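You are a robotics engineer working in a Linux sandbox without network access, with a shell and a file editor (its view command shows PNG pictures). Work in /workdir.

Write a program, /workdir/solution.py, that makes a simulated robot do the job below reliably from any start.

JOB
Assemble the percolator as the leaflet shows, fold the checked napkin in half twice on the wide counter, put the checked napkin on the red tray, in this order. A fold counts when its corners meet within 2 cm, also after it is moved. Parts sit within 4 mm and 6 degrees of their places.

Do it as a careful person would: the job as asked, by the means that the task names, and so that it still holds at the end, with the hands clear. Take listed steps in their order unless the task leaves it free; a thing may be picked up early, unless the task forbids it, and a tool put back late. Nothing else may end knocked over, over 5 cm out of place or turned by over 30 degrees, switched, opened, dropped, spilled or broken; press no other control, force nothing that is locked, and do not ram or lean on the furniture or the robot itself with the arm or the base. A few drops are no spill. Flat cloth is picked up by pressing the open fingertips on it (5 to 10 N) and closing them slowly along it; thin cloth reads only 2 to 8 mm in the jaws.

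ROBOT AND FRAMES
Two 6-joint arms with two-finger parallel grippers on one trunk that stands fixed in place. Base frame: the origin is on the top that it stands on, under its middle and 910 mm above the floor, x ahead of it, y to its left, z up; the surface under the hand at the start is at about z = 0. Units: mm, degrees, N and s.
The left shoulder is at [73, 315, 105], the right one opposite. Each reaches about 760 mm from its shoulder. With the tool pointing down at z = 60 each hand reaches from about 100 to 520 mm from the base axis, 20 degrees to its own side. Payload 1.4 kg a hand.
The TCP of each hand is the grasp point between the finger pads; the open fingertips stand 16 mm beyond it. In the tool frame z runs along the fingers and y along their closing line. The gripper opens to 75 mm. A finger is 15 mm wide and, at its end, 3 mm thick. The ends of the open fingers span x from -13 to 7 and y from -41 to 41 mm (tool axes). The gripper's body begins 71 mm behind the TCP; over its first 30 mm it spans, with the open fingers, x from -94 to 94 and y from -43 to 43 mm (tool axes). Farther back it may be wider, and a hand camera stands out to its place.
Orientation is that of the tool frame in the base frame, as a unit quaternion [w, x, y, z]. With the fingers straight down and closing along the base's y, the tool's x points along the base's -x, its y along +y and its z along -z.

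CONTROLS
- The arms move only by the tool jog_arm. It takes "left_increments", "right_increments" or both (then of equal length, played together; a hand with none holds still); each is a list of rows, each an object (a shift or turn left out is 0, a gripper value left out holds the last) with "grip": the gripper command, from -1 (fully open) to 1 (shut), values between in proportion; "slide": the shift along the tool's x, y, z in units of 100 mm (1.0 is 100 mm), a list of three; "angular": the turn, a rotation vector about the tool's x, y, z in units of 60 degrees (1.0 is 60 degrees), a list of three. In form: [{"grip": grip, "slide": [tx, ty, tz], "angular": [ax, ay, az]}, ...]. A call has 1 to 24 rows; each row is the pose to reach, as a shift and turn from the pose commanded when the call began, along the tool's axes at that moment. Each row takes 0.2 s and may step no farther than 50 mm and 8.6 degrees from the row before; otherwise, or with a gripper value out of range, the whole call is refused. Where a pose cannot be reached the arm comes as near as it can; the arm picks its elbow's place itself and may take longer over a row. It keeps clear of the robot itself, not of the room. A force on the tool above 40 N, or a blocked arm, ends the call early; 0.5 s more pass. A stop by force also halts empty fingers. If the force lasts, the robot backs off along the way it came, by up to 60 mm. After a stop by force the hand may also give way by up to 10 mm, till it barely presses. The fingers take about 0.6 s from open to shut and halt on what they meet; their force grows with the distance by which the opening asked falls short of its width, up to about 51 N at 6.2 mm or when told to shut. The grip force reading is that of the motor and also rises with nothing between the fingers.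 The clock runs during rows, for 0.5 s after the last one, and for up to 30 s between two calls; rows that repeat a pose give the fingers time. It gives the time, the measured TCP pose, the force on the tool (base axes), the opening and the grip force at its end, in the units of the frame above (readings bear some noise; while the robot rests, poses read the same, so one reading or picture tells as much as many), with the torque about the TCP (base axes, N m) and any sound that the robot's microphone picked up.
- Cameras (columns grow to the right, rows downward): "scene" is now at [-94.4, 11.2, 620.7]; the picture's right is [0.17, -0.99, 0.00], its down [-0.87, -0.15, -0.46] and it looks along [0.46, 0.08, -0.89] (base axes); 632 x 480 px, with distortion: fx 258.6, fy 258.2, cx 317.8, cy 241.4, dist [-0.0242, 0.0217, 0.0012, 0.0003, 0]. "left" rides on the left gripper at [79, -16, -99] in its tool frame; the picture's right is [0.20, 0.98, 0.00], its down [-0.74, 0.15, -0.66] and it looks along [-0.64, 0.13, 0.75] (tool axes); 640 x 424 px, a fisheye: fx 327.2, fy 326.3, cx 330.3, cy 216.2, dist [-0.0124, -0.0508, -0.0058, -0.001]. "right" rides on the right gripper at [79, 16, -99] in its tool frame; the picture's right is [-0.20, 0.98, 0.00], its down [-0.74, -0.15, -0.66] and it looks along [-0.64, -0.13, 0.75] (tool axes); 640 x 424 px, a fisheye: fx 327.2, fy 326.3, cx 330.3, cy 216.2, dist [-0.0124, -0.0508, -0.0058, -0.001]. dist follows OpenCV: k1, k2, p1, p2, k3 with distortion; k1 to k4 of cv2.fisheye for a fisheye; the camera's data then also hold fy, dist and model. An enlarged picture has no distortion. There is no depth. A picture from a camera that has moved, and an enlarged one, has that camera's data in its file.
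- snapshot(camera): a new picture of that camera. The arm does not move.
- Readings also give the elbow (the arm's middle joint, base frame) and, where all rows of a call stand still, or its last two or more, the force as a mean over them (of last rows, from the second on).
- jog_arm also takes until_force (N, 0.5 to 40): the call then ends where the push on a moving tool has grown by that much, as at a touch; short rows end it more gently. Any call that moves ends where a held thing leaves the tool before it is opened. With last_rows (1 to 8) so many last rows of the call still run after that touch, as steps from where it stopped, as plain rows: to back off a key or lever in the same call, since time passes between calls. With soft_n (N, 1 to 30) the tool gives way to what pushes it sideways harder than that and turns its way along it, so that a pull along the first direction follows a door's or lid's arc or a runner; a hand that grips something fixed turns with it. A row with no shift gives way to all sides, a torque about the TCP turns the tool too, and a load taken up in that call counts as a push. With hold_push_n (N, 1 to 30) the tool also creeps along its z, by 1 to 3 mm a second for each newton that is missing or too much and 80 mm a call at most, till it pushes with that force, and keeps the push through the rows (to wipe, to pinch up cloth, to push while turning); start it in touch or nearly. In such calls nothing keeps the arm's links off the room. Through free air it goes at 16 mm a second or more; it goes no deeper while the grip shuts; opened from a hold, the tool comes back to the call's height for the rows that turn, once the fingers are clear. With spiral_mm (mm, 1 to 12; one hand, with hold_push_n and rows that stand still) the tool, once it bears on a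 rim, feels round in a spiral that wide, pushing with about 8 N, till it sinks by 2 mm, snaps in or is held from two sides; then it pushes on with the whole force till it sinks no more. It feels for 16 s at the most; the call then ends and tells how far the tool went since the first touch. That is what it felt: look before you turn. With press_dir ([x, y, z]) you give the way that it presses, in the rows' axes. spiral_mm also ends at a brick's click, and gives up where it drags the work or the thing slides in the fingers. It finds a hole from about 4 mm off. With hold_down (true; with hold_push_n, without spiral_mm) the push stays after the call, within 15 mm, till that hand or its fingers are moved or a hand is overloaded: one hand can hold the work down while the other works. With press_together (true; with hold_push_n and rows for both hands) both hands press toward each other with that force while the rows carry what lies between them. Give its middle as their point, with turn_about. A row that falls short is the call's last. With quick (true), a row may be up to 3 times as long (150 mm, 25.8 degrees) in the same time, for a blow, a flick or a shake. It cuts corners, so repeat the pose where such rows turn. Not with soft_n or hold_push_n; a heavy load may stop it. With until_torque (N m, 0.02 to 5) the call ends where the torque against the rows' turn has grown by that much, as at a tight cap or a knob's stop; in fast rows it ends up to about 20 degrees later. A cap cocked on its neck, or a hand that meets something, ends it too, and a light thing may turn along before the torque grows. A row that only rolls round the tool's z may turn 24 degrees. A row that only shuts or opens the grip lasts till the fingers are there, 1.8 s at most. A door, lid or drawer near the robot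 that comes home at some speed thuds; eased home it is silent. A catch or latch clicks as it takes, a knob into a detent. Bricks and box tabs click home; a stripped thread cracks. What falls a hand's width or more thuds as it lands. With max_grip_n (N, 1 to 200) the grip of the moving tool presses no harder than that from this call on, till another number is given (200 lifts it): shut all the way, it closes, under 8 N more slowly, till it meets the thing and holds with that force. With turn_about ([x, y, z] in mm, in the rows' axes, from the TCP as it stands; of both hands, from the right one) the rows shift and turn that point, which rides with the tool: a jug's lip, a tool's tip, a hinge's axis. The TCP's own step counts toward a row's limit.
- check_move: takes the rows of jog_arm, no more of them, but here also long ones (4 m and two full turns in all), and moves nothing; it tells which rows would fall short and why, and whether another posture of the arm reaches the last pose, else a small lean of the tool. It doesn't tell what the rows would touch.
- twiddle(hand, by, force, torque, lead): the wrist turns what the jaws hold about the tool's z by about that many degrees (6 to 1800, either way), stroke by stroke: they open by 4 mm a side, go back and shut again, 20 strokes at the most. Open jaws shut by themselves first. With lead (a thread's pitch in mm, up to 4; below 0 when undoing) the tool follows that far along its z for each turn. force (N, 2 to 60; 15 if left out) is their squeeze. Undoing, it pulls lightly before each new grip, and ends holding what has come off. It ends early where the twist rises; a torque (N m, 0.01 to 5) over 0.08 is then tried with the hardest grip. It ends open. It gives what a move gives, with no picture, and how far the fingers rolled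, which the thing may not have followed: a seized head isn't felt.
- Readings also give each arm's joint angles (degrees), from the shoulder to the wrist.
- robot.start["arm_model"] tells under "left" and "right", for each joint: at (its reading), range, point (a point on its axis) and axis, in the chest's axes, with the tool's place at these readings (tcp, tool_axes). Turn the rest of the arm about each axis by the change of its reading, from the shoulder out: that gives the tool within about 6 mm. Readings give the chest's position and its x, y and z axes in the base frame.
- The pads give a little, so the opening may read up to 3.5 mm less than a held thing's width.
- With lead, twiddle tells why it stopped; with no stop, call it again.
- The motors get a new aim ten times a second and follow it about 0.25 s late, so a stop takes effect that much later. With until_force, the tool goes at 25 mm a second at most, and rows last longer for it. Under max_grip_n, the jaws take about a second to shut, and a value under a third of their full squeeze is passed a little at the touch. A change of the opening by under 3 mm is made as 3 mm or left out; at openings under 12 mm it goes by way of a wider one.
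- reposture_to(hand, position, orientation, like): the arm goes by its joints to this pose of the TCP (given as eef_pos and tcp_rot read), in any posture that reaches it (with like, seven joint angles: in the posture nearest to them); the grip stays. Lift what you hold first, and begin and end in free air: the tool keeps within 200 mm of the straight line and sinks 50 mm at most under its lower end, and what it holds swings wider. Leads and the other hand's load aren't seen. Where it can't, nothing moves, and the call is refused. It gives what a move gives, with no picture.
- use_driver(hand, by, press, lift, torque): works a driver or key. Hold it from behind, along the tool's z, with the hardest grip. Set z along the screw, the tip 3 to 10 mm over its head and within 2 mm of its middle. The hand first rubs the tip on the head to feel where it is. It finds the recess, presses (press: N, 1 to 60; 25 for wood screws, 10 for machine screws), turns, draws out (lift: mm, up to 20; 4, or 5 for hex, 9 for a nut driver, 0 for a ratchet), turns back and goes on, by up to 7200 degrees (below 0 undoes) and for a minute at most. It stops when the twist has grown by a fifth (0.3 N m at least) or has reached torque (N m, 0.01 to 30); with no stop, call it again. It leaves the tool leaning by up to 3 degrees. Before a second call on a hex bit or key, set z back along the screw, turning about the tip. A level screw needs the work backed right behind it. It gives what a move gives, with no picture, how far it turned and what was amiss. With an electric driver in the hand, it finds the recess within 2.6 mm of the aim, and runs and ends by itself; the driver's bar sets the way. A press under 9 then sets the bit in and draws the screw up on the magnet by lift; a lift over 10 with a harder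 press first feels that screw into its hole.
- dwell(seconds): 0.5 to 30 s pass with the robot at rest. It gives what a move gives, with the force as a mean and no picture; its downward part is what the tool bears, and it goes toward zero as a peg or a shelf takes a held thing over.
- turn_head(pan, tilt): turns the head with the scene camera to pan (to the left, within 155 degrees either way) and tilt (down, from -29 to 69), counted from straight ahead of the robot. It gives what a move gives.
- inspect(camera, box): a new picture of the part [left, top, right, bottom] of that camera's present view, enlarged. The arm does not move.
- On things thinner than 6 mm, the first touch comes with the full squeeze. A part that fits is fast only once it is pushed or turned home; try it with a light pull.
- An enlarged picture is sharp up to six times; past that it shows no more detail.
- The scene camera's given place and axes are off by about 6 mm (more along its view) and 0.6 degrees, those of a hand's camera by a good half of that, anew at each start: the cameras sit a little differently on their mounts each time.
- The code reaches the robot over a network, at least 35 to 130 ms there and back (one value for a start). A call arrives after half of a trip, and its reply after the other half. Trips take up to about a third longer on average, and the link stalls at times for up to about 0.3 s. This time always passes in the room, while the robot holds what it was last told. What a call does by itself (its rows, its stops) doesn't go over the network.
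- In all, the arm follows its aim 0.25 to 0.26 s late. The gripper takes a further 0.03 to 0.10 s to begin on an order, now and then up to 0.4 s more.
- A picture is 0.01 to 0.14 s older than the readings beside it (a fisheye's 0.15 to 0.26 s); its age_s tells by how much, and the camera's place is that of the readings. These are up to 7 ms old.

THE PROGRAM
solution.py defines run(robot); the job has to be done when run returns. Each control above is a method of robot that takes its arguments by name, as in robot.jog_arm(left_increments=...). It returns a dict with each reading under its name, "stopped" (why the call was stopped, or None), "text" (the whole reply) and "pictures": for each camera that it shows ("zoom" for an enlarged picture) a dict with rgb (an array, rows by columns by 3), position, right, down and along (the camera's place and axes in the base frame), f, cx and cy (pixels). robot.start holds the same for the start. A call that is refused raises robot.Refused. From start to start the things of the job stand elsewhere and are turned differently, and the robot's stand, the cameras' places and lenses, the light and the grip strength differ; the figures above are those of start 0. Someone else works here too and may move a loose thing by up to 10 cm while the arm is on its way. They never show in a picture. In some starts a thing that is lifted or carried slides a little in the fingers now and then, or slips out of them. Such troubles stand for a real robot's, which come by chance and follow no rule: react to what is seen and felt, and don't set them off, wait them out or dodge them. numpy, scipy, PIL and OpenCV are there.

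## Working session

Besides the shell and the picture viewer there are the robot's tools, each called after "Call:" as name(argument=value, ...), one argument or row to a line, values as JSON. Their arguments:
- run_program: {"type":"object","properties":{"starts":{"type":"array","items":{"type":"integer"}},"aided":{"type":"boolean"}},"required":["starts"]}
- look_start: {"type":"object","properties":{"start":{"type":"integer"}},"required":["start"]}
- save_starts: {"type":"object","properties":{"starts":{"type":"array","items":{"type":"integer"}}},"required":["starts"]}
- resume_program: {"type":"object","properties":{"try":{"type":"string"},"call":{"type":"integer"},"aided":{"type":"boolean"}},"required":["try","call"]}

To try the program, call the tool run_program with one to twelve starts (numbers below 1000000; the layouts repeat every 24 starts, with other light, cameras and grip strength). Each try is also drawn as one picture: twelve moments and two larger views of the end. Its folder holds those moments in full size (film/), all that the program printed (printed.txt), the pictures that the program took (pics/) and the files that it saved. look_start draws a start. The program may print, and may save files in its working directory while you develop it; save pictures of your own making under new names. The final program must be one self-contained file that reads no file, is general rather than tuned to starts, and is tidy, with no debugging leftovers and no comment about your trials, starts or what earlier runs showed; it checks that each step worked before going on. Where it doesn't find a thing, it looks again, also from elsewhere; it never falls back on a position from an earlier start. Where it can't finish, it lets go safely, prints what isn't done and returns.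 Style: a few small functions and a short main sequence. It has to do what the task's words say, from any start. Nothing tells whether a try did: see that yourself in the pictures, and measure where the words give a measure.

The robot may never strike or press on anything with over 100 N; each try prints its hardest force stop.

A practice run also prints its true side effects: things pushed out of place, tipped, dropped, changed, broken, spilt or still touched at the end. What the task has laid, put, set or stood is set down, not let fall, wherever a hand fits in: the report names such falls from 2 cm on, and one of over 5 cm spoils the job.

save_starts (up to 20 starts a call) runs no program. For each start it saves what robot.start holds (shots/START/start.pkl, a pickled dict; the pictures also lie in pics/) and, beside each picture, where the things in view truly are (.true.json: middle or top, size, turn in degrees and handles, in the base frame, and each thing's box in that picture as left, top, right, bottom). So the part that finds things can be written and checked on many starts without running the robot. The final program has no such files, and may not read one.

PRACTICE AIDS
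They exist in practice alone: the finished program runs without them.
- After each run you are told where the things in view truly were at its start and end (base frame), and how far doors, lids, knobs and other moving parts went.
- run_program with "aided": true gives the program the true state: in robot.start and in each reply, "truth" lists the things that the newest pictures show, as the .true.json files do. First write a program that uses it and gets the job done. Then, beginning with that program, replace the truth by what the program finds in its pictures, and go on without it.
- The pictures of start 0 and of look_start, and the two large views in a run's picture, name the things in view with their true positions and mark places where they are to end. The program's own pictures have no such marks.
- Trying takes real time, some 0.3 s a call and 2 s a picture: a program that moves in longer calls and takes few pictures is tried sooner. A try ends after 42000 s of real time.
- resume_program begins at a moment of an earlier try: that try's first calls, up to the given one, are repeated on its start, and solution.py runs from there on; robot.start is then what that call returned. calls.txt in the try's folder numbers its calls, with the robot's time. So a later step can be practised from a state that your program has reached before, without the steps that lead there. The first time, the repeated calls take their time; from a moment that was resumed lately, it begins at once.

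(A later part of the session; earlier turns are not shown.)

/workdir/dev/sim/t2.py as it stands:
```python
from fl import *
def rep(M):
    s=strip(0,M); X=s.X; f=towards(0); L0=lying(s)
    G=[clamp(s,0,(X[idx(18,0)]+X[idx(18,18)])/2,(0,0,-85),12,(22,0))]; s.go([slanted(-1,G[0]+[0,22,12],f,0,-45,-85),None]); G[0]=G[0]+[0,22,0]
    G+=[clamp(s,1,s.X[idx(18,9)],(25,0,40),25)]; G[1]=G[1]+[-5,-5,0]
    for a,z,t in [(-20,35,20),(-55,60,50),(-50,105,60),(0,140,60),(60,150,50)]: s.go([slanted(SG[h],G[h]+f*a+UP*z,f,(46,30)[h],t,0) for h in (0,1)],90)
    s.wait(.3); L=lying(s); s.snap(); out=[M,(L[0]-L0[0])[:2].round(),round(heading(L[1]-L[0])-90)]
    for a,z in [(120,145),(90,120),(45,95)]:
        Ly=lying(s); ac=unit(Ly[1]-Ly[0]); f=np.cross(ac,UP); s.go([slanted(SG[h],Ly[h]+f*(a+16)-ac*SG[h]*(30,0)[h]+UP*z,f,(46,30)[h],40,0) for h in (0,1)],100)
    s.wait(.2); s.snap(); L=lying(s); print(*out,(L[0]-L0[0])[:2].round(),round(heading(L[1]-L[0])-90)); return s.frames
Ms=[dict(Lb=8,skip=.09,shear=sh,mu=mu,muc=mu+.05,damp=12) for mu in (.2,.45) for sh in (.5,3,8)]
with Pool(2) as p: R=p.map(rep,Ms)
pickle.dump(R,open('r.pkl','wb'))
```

```bash
cd /workdir && cat dev/src/e_cloth_vision.py dev/src/g_delivery.py dev/src/z_main.py dev/m_k26.py dev/m_k25.py; cat dev/build.py
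```

```text
# ---------------------------------------------------------------- seeing the napkin

Layers = namedtuple('Layers', 'grid shown cloth counter checks')


def disk(radius):
    return cv2.getStructuringElement(cv2.MORPH_ELLIPSE, (2 * round(radius) + 1,) * 2)


def layers(view, grid):
    """On a level grid: where anything shows, the checked cloth and the green counter, and the checks' contrast."""
    res = grid[1, 0, 0] - grid[0, 0, 0]
    image = view.top_down(grid)
    seen = np.isfinite(image).all(-1)
    r, g, b = np.moveaxis(np.nan_to_num(image) + 4, -1, 0)
    counter, yellow = (r < 0.7 * g) & (b < 1.1 * g) & seen, (g - b) / (g + b)
    dots = (yellow > 0.2) & (r > 0.9 * g) & (r < 1.7 * g) & (g > 50) & seen
    level = blur(g * dots, 20 / res) / (blur(dots, 20 / res) + 1e-6)
    cloth = (cv2.dilate(dots.astype(np.uint8), disk(12 / res)) > 0) & ~counter & (g > 0.7 * level) & seen
    share = blur(cloth, 12 / res) + 1e-6
    checks = (yellow - blur(yellow * cloth, 12 / res) / share) * cloth
    return Layers(grid, seen, cloth, counter, checks / np.sqrt(blur(checks ** 2, 12 / res) / share + 1e-3))


COUNTER = plane((60, -540), (660, 100), 1, 2)


def overview(rig, grid):
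    """The layers as the scene camera shows them, with the hands out of its way."""
    rig.park()
    view = rig.scene(grid[[0, -1], 0, 0], grid[0, [0, -1], 1])
    cv2.imwrite(f's{rig.robot.n:03d}_look.jpg', cv2.resize(view.rgb[..., ::-1].astype(np.uint8), (632, 480)))  # dbg
    return layers(view, grid)


def calibrate(arm, reference, sigma=0.5):
    """Match the hand camera's picture of the napkin to the scene camera's, and learn the arm's errors from it."""
    view, move = arm.look(), np.zeros(6)
    start, H = view.pose, arm.sensitivity(view.eye)
    prior = np.linalg.inv(H @ (arm.cov + DRIFT) @ H.T + np.diag([1, 1, 1, .005, .005, .005]) ** 2)
    for scale in np.repeat((7, 4, 2, 1), 5):
        seen, rays = layers(view, reference.grid), reference.grid - view.eye
        known, both = (seen.cloth | seen.counter) & (reference.cloth | reference.counter), seen.cloth & reference.cloth
        terms = [(3 * seen.cloth, 3 * reference.cloth, known), (seen.checks, reference.checks, both)]
        A, b = prior.copy(), -prior @ move
        for mine, theirs, mask in terms[:2 if scale <= 2 else 1]:
            mine, theirs = (blur(image * mask, scale) / (blur(mask, scale) + 1e-3) for image in (mine, theirs))
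            (gx, gy), error, d = np.array(np.gradient((mine + theirs) / 2, 2))[:, mask], (mine - theirs)[mask], rays[mask]
            slope = np.c_[gx, gy, -(gx * d[:, 0] + gy * d[:, 1]) / d[:, 2]]
            J = np.c_[slope, np.cross(d, slope)]
            weighted = J.T * 0.5 / scale ** 2 / ((norm(d) / 200) ** 2 + 0.5) / (1 + (error / 0.7) ** 2)
            A, b = A + weighted @ J, b + weighted @ error
        move = move + np.linalg.solve(A, b)
        view.pose = nudge(start, move)
    match = np.corrcoef(seen.checks[both], reference.checks[both])[0, 1] if both.sum() > 200 else 0
    fits = match > 0.65 or match > 0.25 and np.mean((seen.cloth == reference.cloth)[known]) > 0.9
    if not fits or match < .6: say('cal', arm.side[0], (move * [1, 1, 1, 57, 57, 57]).round(), match, np.mean((seen.cloth == reference.cloth)[known]))  # dbg
    if fits:
        arm.learn(start[:3, 3], move, np.array([1, 1, 1, .01, .01, .01]) * sigma)
    return fits


def warm_up(rig):
    """Learn the left arm's errors from two looks at the napkin."""
    arm = rig.left
    for hand in rig.arms:
        rig.rise(hand, 200)
    reference = overview(rig, COUNTER)
    poses = [tips_at(p, arm.bearing(p) + roll, 10) for p, roll in (([300, -60, 0], 15), ([330, -20, 0], -15))]
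    rig.go({arm: arm.swing(arm.raised(poses[0], 260))}, width=75)
    for T in poses:
        rig.go({arm: arm.raised(T, 170)})
        if not arm.mount.any():
            arm.find_mount()
        calibrate(arm, reference)
    rig.rise(arm, 250)


def silhouette(seen, share=1.0):
    """The points on the rim of the largest piece of cloth, and of those that have at least that share of its area."""
    mask = cv2.morphologyEx(seen.cloth.astype(np.uint8), cv2.MORPH_OPEN, disk(1))
    rims = cv2.findContours(mask, cv2.RETR_EXTERNAL, cv2.CHAIN_APPROX_NONE)[0]
    largest = max(map(cv2.contourArea, rims), default=0)
    if largest < 800:
        raise Trouble('the napkin is not in sight')
    rim = np.vstack([rim for rim in rims if cv2.contourArea(rim) >= share * largest])
    return seen.grid[rim[:, 0, 1], rim[:, 0, 0]] * FLAT


def outermost(rim, way):
    """The corner of the rim that points that way."""
    reach = rim @ way
    return rim[reach > reach.max() - 2].mean(0) + 2 * way


def corners_of(rim):
    """The near left, near right, far right and far left corner of an oblong rim; a hidden one is where its sides meet."""
    points = rim[:, :2].astype(np.float32)
    box = cv2.boxPoints(cv2.minAreaRect(points))
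    yaw, sides = (heading(box[1] - box[0]) + 45) % 90 - 45, []
    for angle in (90, 180, 270, 0, 90):
        reach = rim @ towards(yaw + angle)
        dx, dy, x, y = cv2.fitLine(points[reach > reach.max() - 25], cv2.DIST_WELSCH, 3, 0.01, 0.01)[:, 0]
        sides.append(np.array([[x, y, 0], [x + dx, y + dy, 0]]))
    ways = [towards(yaw + angle) for angle in (135, 225, 315, 45)]
    pairs = [(outermost(rim, way), crossing(sides[i:i + 2])) for i, way in enumerate(ways)]
    return np.array([met if (met - shown) @ way > 11 else shown for (shown, met), way in zip(pairs, ways)])


def corner_seen(arm, near, way, within):
    """Where the hand's camera shows the corner that is expected near that place, and at its height."""
    seen = layers(arm.look(), plane(near - 70, near + 70, near[2] + 1, 0.5))
    corner = outermost(silhouette(seen, 0.1), way) + UP * near[2]
    if norm(corner - near) > within or np.mean((seen.shown & ~seen.cloth)[norm(seen.grid - corner - way * 4) < 8]) < 0.5:
        raise Trouble('the napkin is not where it was seen')
    return corner


MAST = np.array([40.0, 0.0, 0.0])


def obstacles(rig):
    """Posts (place, radius, top) that stand for the pot, its knob, handle and spout, the mast, the microwave and its handle."""
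    pot, view = find_pot(rig, LID)
    ways = circle([0, 0, 0], 1, 72)
    ring = view.top_down(np.array([pot + r * ways + UP * z for r, z in ((55, 100), (65, 100), (75, 95), (75, 80))])) + 4
    black = (ring.max(-1) < 0.6 * np.nanmedian(ring.max(-1))) & (ring[..., 0] > 0.5 * ring[..., 1])
    handle = ways[np.argmax(black.mean(0) + 0.2 * ways @ unit(pot - view.eye))]
    grid = plane((200, -700), (600, -350), 0, 2)
    red, green, _ = np.moveaxis(np.nan_to_num(rig.scene((200, 600), (-700, -350)).top_down(grid)), -1, 0)
    level = np.log(blur(np.maximum(green - red, 0), 1) + 8)
    front = grid[0, 3 + np.clip(level[:, 6:] - level[:, :-6], 0, 1).mean(0).argmax(), 1]
    return [(pot, 44, 118), (pot, 10, 150), (pot + 65 * handle, 15, 110), (pot - 50 * handle, 10, 118),
            (MAST, 30, 600), (np.array([330, front - 5000, 0]), 5000, 300), (np.array([295, front - 20, 0]), 70, 300)]


# ---------------------------------------------------------------- the way to the tray

HALF = 90  # half the side of the twice folded napkin
POSES = np.stack(np.meshgrid(np.arange(100, 500, 10), np.arange(-300, 300, 10), np.arange(-30, 140, 6), indexing='ij'), -1)
STEPS = lattice(*[(-1, 0, 1)] * 3).astype(int)


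def tightness(room):
    return 1 + (np.maximum(25 - room, 0) / 8) ** 2


def pull_cost(poses, tray, posts, base):
    """How bad it is to pull the napkin straight ahead from these poses on to the tray."""
    angle, places = np.radians(poses[..., 2]), poses * FLAT
    ways = np.stack([np.cos(angle), np.sin(angle), 0 * angle], -1)
    ahead, aside = np.sum((tray[:3, 3] - places) * ways, -1), np.cross(ways, tray[:3, 3] - places)[..., 2]
    rooms = [oblong_room(poses + ways * ahead[..., None] * f, (HALF, HALF), posts) for f in np.linspace(0, 1, 10)]
    cramped = np.maximum(195 - norm(places + ways * HALF / 2 - base), 0) + np.maximum(15 - off_tray(tray, places + ways * (HALF + 20)), 0)
    return 2 * np.abs(ahead) / 10 * np.mean(tightness(np.array(rooms)), 0) + (aside / 8) ** 2 + cramped + 1e3 * ((ahead < 0) | (poses[..., 2] > 100))


def plan_lane(pose, tray, posts, base):
    """The poses (x, y, heading) through which the napkin slides to where it is best pulled on to the tray."""
    square = lattice(*[np.linspace(-TRAY_HALF, TRAY_HALF, 9)] * 2, [0])
    rim = [(p, -10, 0) for p in apply(tray, square[np.abs(square).max(1) == TRAY_HALF])]
    costs, stop = tightness(oblong_room(POSES, (HALF, HALF), posts + rim)), pull_cost(POSES, tray, posts, base)
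    to_go, lengths = stop, 0.5 * norm(STEPS)
    for _ in range(90):
        to_go = np.minimum(stop, costs + grey_erosion(to_go, structure=-lengths.reshape(3, 3, 3), mode='nearest'))
    index, path = np.unravel_index(norm(POSES - pose).argmin(), stop.shape), [pose]
    while to_go[index] < stop[index] - 4 * (len(path) == 1):
        options = np.clip(index + STEPS, 0, np.array(stop.shape) - 1)
        index = tuple(options[np.argmin(to_go[tuple(options.T)] + lengths)])
        path.append(POSES[index])
    return uniform_filter1d(np.array(path + path[-1:] * 2, float), 5, axis=0, mode='nearest') if path[1:] else []


class Delivery:
    """Takes the folded napkin to the tray. It stays lying all the way, as its layers would slip if it hung."""

    def __init__(self, napkin):
        self.rig, self.napkin = napkin.rig, napkin
        self.heading, self.tray = 0, None  # the way that the second crease faces

    def look(self, near):
        """Find the napkin, and which of its sides is the second crease."""
        self.napkin.look(near)
        self.heading += (heading(self.napkin.forward) - self.heading + 45) % 90 - 45

    def stage(self):
        """Slide the napkin round the pot, crease first, till it lies before the tray."""
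        rig, napkin = self.rig, self.napkin
        posts = napkin.barriers
        for _ in range(10):
            pose = at_height(napkin.middle, self.heading)
            path = plan_lane(pose, self.tray, posts, rig.left.base)
            if len(path) < 5:
                return
            arm = rig.right if pose[1] < -120 else rig.left
            reach = np.maximum(norm((path - pose) * FLAT) / 170, (path[:, 1] + 170) / 100 * (arm is rig.right))
            path = path[np.maximum.accumulate(reach) < 1]
            say('lane', pose.round(), path[-1].round(), oblong_room(path, (HALF, HALF), posts).min())  # dbg
            napkin.slide(arm, napkin.middle, [motion(napkin.middle, (step - pose) * FLAT, step[2] - pose[2]) for step in path])
            self.heading += 0.85 * (path[-1, 2] - pose[2])
            self.look(path[-1] * FLAT)
        raise Trouble('the napkin does not get to the tray')

    def pull(self):
        """Pin the napkin behind its crease, roll the crease up against that finger, and draw it over the tray's rim."""
        rig, napkin, arm, way = self.rig, self.napkin, self.rig.left, towards(self.heading)
        pin = napkin.edge(napkin.middle, way) - way * 42
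        move = (self.tray[:3, 3] - napkin.middle) * FLAT
        napkin.approach(arm, pin + way * OPENING / 2, self.heading + np.array([-90, 90]),
                        [rigid(p=way * d + UP * 35) for d in (-30, 50, 130)], OPENING)
        close(arm, 'g')  # dbg
        rows = [jog_row(inv(arm.pose) @ shift(arm.pose, way * (max(width, 8) - OPENING) / 2), width)
                for width in (*range(OPENING, 12, -4), 0, 0, 0)]
        try:
            rig.jog({arm: rows}, hold_push_n=PRESS, press_dir=downward(arm))
        except Trouble:
            rig.jaws(arm, 0, 0)
        say('rolled', arm.width); close(arm, 'g')  # dbg
        if arm.width > 1:
            held = arm.pose
            rig.go({arm: shift(held, UP * 40)}, step=10)
            moves = [way * (move @ way) * f for f in (0.1, 0.3, 0.5, 0.7)] + [move]
            rig.go({arm: [arm.raised(shift(held, d), 35) for d in moves]}, step=8)
            rig.go({arm: arm.raised(shift(held, move), TRAY_FLOOR + 10)}, step=8)
            shot(rig, 'x'); close(arm, 'g')  # dbg
        rig.jaws(arm, 20, 40, 60)
        rig.rise(arm, 200)
        self.look(self.tray[:3, 3] * FLAT)

    def tidy(self):
        """Slide the napkin clear of the tray's rim."""
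        napkin = self.napkin
        for _ in range(3):
            say('tidy', off_tray(self.tray, napkin.rim).max())  # dbg
            if off_tray(self.tray, napkin.rim).max() < -12:
                return
            move = (self.tray[:3, 3] - napkin.middle) * FLAT
            angle = (heading(self.tray[:3, 0]) - self.heading + 45) % 90 - 45
            napkin.slide(self.rig.left, at_height(napkin.middle, TRAY_FLOOR),
                         [motion(napkin.middle, move * f, angle * f) for f in np.linspace(0.2, 1, 5)])
            self.look(self.tray[:3, 3] * FLAT)

    def run(self):
        self.look(self.napkin.middle)
        self.tray = find_tray(self.rig.scene((110, 620), (90, 640), (0, 20)))
        self.stage()
        self.pull()
        self.tidy()


# ---------------------------------------------------------------- the job

def run(robot):
    robot = Log(robot)  # dbg
    rig = Rig(robot)
    napkin = Napkin(rig)
    folding = Folding(napkin)
    try:
        warm_up(rig)
        Assembly(rig).run()
        keep(rig)  # dbg
        napkin.look()
        napkin.posts = obstacles(rig)
        rig.on_cloth = True
        folding.fold((16, 16), 0, 50, 26)
        napkin.look()
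        folding.turn()
        keep(rig)  # dbg
        folding.fold((42, 26), 10, 50, 26)
        napkin.look()
        keep(rig)  # dbg
        Delivery(napkin).run()
    except Trouble as trouble:
        QUIET[0] = 0; say('FAILED', trouble)
def run(robot):
    if robot.start['t'] > 1: rig = resume(robot); napkin = Napkin(rig); quiet(napkin.look); napkin.posts = posts(rig)
    else: rig, napkin = setup(robot)
    rig.on_cloth = True; F = Folding(napkin)
    def pic(tag): m = napkin.middle; cv2.imwrite(f's999_{tag}.jpg', cv2.resize(rig.scene(m[0] + np.array([-130, 130]), m[1] + np.array([-150, 150])).rgb[..., ::-1].astype(np.uint8), (632, 480)))
    try:
        if napkin.sides.min() > 250: F.first_fold(); napkin.look()
        if napkin.sides.max() > 250: F.second_fold(); napkin.look(); pic('z')
        keep(rig)
    except Trouble as t: say('FAILED', t)
def run(robot):
    if robot.start['t'] > 1: rig = resume(robot); napkin = Napkin(rig); quiet(napkin.look); napkin.posts = posts(rig)
    else: rig, napkin = setup(robot)
    rig.on_cloth = True; F = Folding(napkin)
    def pic(tag): m = napkin.middle; cv2.imwrite(f's999_{tag}.jpg', cv2.resize(rig.scene(m[0] + np.array([-130, 130]), m[1] + np.array([-150, 150])).rgb[..., ::-1].astype(np.uint8), (632, 480)))
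    try:
        if napkin.sides.min() > 250: F.first_fold(); napkin.look()
        if napkin.sides.max() > 250: F.second_fold(); napkin.look(); pic('z')
        keep(rig); Delivery(napkin).run(); pic('y')
    except Trouble as t: say('FAILED', t)
import sys,glob,re
final='--final' in sys.argv; extra=[a for a in sys.argv[1:] if a.endswith('.py')]
files=sorted(glob.glob('/workdir/dev/src/[a-y]_*.py'))+([] if final else ['/workdir/dev/m_lib.py'])+(extra or ['/workdir/dev/src/z_main.py'])
s=''.join(open(f).read() for f in files)
if final: s=''.join(l for l in s.splitlines(True) if not l.rstrip().endswith('# dbg'))
open('/workdir/solution.py','w').write(s); compile(s,'solution.py','exec'); print(len(s.splitlines()),'lines')

import dis,builtins,types
g={}; exec(compile(s,'solution.py','exec'),g)
def walk(c):
    for i in dis.get_instructions(c):
        if i.opname=='LOAD_GLOBAL' and i.argval not in g and not hasattr(builtins,i.argval): print('UNDEFINED',i.argval,c.co_name); globals()['bad']=1
    for k in c.co_consts:
        if isinstance(k,types.CodeType): walk(k)
bad=0; walk(compile(s,'solution.py','exec')); sys.exit(bad)
```

```bash
cd /workdir && cat dev/m_lib.py; cat /tmp/t2.py; cat lg2.sh tags.py last.py
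```

```text
def nap(rig):
    t = [t for t in rig.robot.truth if t['name'] == 'checked napkin']
    return (np.array(t[0]['own_corners']), {k: v for k, v in t[0].items() if k not in ('name', 'own_corners', 'box')}) if t else (None, None)
def start_no(): return int(os.getcwd().split('start')[-1].split('_')[0])
def variant(): return start_no() // 24
def shot(rig, tag, full=False):
    v = rig.scene((110, 600), (-460, 60)); C, t = nap(rig)
    if tag != 'x': cv2.imwrite(f's{rig.robot.n:03d}_{tag}.jpg', cv2.resize(v.rgb[..., ::-1].astype(np.uint8), (632, 480)))
    if C is not None and tag == 'look': say(tag, str(C.astype(int).tolist()).replace(' ', ''), norm(C - np.roll(C, -1, 0)).round(), norm(C[:2] - C[2:]).round(), 'z', t['top_z'], '#', rig.robot.n)
    return v
def hand(arm, tag):
    cv2.imwrite(f's{arm.rig.robot.n:03d}_{tag}.jpg', arm.look().rgb[..., ::-1].astype(np.uint8))
def keep(rig, *more):
    pickle.dump(([(a.offsets, a.bias, a.mount, a.cov) for a in rig.arms], dict(rig.robot.start)), open(f'/workdir/dev/cal_{start_no()}.pkl', 'wb'))
    if more: pickle.dump(more[1:], open(f'/workdir/dev/{more[0]}_{start_no()}.pkl', 'wb'))
def resume(robot):
    cal, start = pickle.load(open(f'/workdir/dev/cal_{start_no()}.pkl', 'rb')); log = Log(robot); now = log.start; log.start = start; rig = Rig(log)
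    for a, c in zip(rig.arms, cal): a.offsets, a.bias, a.mount, a.cov = c; a.update(now)
    return rig
def close(arm, tag):
    v = arm.look(apply(arm.pose, lattice((-30, 50), (-60, 60), (-10, 20)))); cv2.imwrite(f's{arm.rig.robot.n:03d}_{tag}.jpg', cv2.resize(v.rgb[..., ::-1].astype(np.uint8), (632, 480)))
def run_no(): return int(os.path.basename(os.getcwd().split('_start')[0]))
def report(N):
    C, t = nap(N.rig)
    if C is None: say('look', N.middle[:2].round(), N.sides.round(), '#', N.rig.robot.n); return
    D = norm(C[:, None] - C); f = N.forward; rel = (C - C.mean(0)) @ np.c_[f, np.cross(UP, f)]
    say('look', N.middle[:2].round(), round(heading(f)), N.sides.round(), 'gaps', *[round(d) for d in D[np.triu_indices(4, 1)] if d < 200], str(rel.round().astype(int).tolist()).replace(' ', '') if D.max() < 200 else str(np.round((C[np.argsort(C[:, 2])[::-1]][[0]] * 0 + C[[2, 3] if D[1, 2] < 200 else [1, 3]] - C[[1, 0] if D[1, 2] < 200 else [0, 2]]) @ np.c_[f, np.cross(UP, f)]).astype(int).tolist()).replace(' ', '') * int(np.sort(D[0])[1] < 200), 'z', round(t['top_z']), '#', N.rig.robot.n)
    return C
def setup(robot):
    global LID
    rig = Rig(Log(robot)); warm_up(rig); napkin = Napkin(rig); napkin.look()
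    LID, keepit = POT, LID; napkin.posts = obstacles(rig); LID = keepit
    return rig, napkin
def quiet(f, *a):
    QUIET[0] = 1
    try: return f(*a)
    finally: QUIET[0] = 0
def tent(N):
    rig = N.rig; [hand(a, 't') for a in rig.arms]; C = nap(rig)[0]
    if C is None or N.C is None: return
    second = N.sides[1] < 250; pairs = [(rig.right, 3, 2), (rig.right, 0, 1)] if second else [(rig.right, 1, 2), (rig.left, 0, 3)]
    say('tent', *[f'{norm(C[j] - a.tip):.0f}-{norm(C[i] - a.tip):.0f}' for a, i, j in pairs], 'z', *[round(a.tip[2]) for a in rig.arms], '#', rig.robot.n)
def laid(N):
    rig = N.rig; close(rig.right, 'q'); C = nap(rig)[0]
    if C is not None and N.sides[1] < 250: say('laid', C.mean(0)[:2].round(), str((C - C.mean(0))[:, :2].round().astype(int).tolist()).replace(' ', ''), *[a.tip.round() for a in rig.arms])
def hung(N):
    rig = N.rig
    if N.sides[1] > 250: return
    hand(rig.right, 'h'); C = nap(rig)[0]
    if C is not None: say('hung', str((C - rig.right.tip).round().astype(int).tolist()).replace(' ', ''), round(rig.left.tip[2]))
def posts(rig):
    global LID
    if start_no() in (3, 29, 42): return obstacles(rig)
    LID, keepit = POT, LID; p = obstacles(rig); LID = keepit; return p

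def rel(N, tag, *pts):
    rig = N.rig; C = nap(rig)[0]
    if C is None or N.C is None: return
    f = N.forward; M = np.c_[-f, np.cross(UP, f), UP]
    say(tag, str(((C[[0, 3, 1, 2]] - N.C[0]) @ M).round().astype(int).tolist()).replace(' ', ''), *[((p - N.corners[2]) @ M).round().astype(int) for p in pts], '#', rig.robot.n)
FIRST = {}
def lengths(N, lying, f):
    rig = N.rig; m = np.mean(list(lying.values()), 0) + f * 85; v = rig.scene(m[0] + np.array([-130, 130]), m[1] + np.array([-150, 150]))
    cv2.imwrite(f's{rig.robot.n:03d}_l.jpg', cv2.resize(v.rgb[..., ::-1].astype(np.uint8), (632, 480)))
    N.rim = silhouette(layers(v, plane(m - 150, m + 150, 1, 1))); left = np.cross(UP, f)
    say('len', *[round((N.edge(m + left * a.sign * 50, f) - p) @ f) for a, p in lying.items()], round((N.edge(m, f) - N.edge(m, -f)) @ f))
LOG = []

def ints(v): return str(np.round(v).astype(int).tolist()).replace(' ', '')
def mapped(N): return nap(N.rig)[0] + FIRST['map']
def in_tool(N):
    FIRST['tool'] = apply(inv(N.rig.right.pose), mapped(N)[[0, 3]]); return FIRST['tool']
def track(N, p):
    rig = N.rig
    for arm in rig.arms:
        v = arm.look(); im = np.ascontiguousarray(v.rgb[..., ::-1].astype(np.uint8))
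        cv2.circle(im, tuple(int(u) for u in v.pixels(p)), 4, (0, 0, 255), -1)
        cv2.imwrite(f's{rig.robot.n:03d}_{arm.side[0].upper()}.jpg', im)
    if rig.robot.truth:
        C = mapped(N); say('trk', ints(rig.right.tip), 'D', ints(apply(inv(rig.right.pose), C[0])), 'N', ints(C[2][:2]), 'err', ints((p - C[2])[:2]))
def lengths(N, p):
    rig = N.rig; f = N.forward; left = np.cross(UP, f); m = p + f * 85 + left * 80; v = rig.scene(m[0] + np.array([-130, 130]), m[1] + np.array([-150, 150]))
    cv2.imwrite(f's{rig.robot.n:03d}_l.jpg', cv2.resize(v.rgb[..., ::-1].astype(np.uint8), (632, 480)))
    rim = silhouette(layers(v, plane(m - 150, m + 150, 1, 1)), 0.1) - p
    say('len', *[round(max(rim[np.abs(rim @ left - y) < 22] @ f, default=0)) for y in (22, 80, 140)])
import sys,time; sys.path.insert(0,'/workdir/dev')
from off import *
from multiprocessing import Pool
def P(l):
    f=l['door']+20; return posts(l)[:4]+[(S.MAST,30,600),(np.array([330,f-5000,0]),5000,300),(np.array([295,f-20,0]),70,300)]
def one(s):
    t=time.time(); l=layout(s); R=rig(s); ps=P(l); N=S.Napkin(R); N.posts=ps; F=S.Folding(N)
    hands = {arm: [S.slanted(arm, [160, arm.sign * 75, 0], S.towards(0), *stance) for stance in S.AT_CORNER[arm.side]] for arm in R.arms}
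    def rooms(place):
        T=S.rigid(S.about_z(place[2]),place*S.FLAT); return [S.roomiest(a,T@p,ps) for a,p in hands.items()]
    def worth(place):
        r=min(S.oblong_room(place,(175,88),N.barriers)+20,22); c=S.norm((place-F.landing()-[20,25,0])*[.3,.05,.4])
        return -99 if r<0 else min(r,*[x[0] for x in rooms(place)])-c
    g=max(S.lattice((280, 295, 310), range(-260, -110, 10), (0, 8, 16, 24)),key=worth)
    return f"{s} pot{l['pot'][:2].astype(int)} land {F.landing()[1]:.0f} > {g.astype(int)} {[(round(a),b) for a,b in rooms(g)]} {time.time()-t:.0f}s"
print('\n'.join(Pool(2).map(one,range(24))))
#!/bin/bash
V='^mount|left the tool|^approach|^touch|^lane|^slid|gaps z|^level|^pinch|^cal'"$X" ./lg.sh "$@" | sed -E 's/\.([] ])/\1/g; s/\[ /[/g'
import cv2,numpy as np,sys,glob
# tags.py "a b c:0 c:1" size dirs
tags=sys.argv[1].split(); S=int(sys.argv[2]); rows=[]
def g(im): return (255*(im/max(np.percentile(im,99),1)).clip(0,1)**.75).astype(np.uint8)
for d in sys.argv[3:]:
    ims=[]
    for t in tags:
        t,_,i=t.partition(':')
        try: im=cv2.imread(sorted(glob.glob(f'{d}/s*_{t}.jpg'))[int(i or -1)])
        except: im=np.zeros((480,632,3),np.uint8)
        im=im[60:400,130:498] if t=='look' else im[60:440,110:522] if im.shape[0]==480 else im[:,90:550]
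        ims.append(cv2.resize(g(im),(S,S*12//13),interpolation=cv2.INTER_AREA))
    r=np.hstack(ims); cv2.putText(r,d[5:],(2,14),0,.5,(0,255,255),1)
    n=-(-len(tags)*S//1950); k=-(-len(tags)//n); r=np.hstack([r,np.zeros((r.shape[0],(k*n-len(tags))*S,3),np.uint8)]); rows+=np.split(r,n,1)
cv2.imwrite('pics/m.png',np.vstack(rows))
import cv2,numpy as np,sys,glob
# last.py n size dirs : the last n pictures that the program took
n,S=int(sys.argv[1]),int(sys.argv[2]); rows=[]
for d in sys.argv[3:]:
    ims=[]
    for f in sorted(glob.glob(d+'/pics/*.png'))[-n:]+sorted(glob.glob(d+'/film/*'))[-1:]:
        im=cv2.resize(cv2.imread(f),(S,S*2//3),interpolation=cv2.INTER_AREA); cv2.putText(im,f[5:],(2,14),0,.5,(0,255,255),1); ims.append(im)
    rows.append(np.hstack(ims))
cv2.imwrite('pics/m.png',np.vstack(rows))
```

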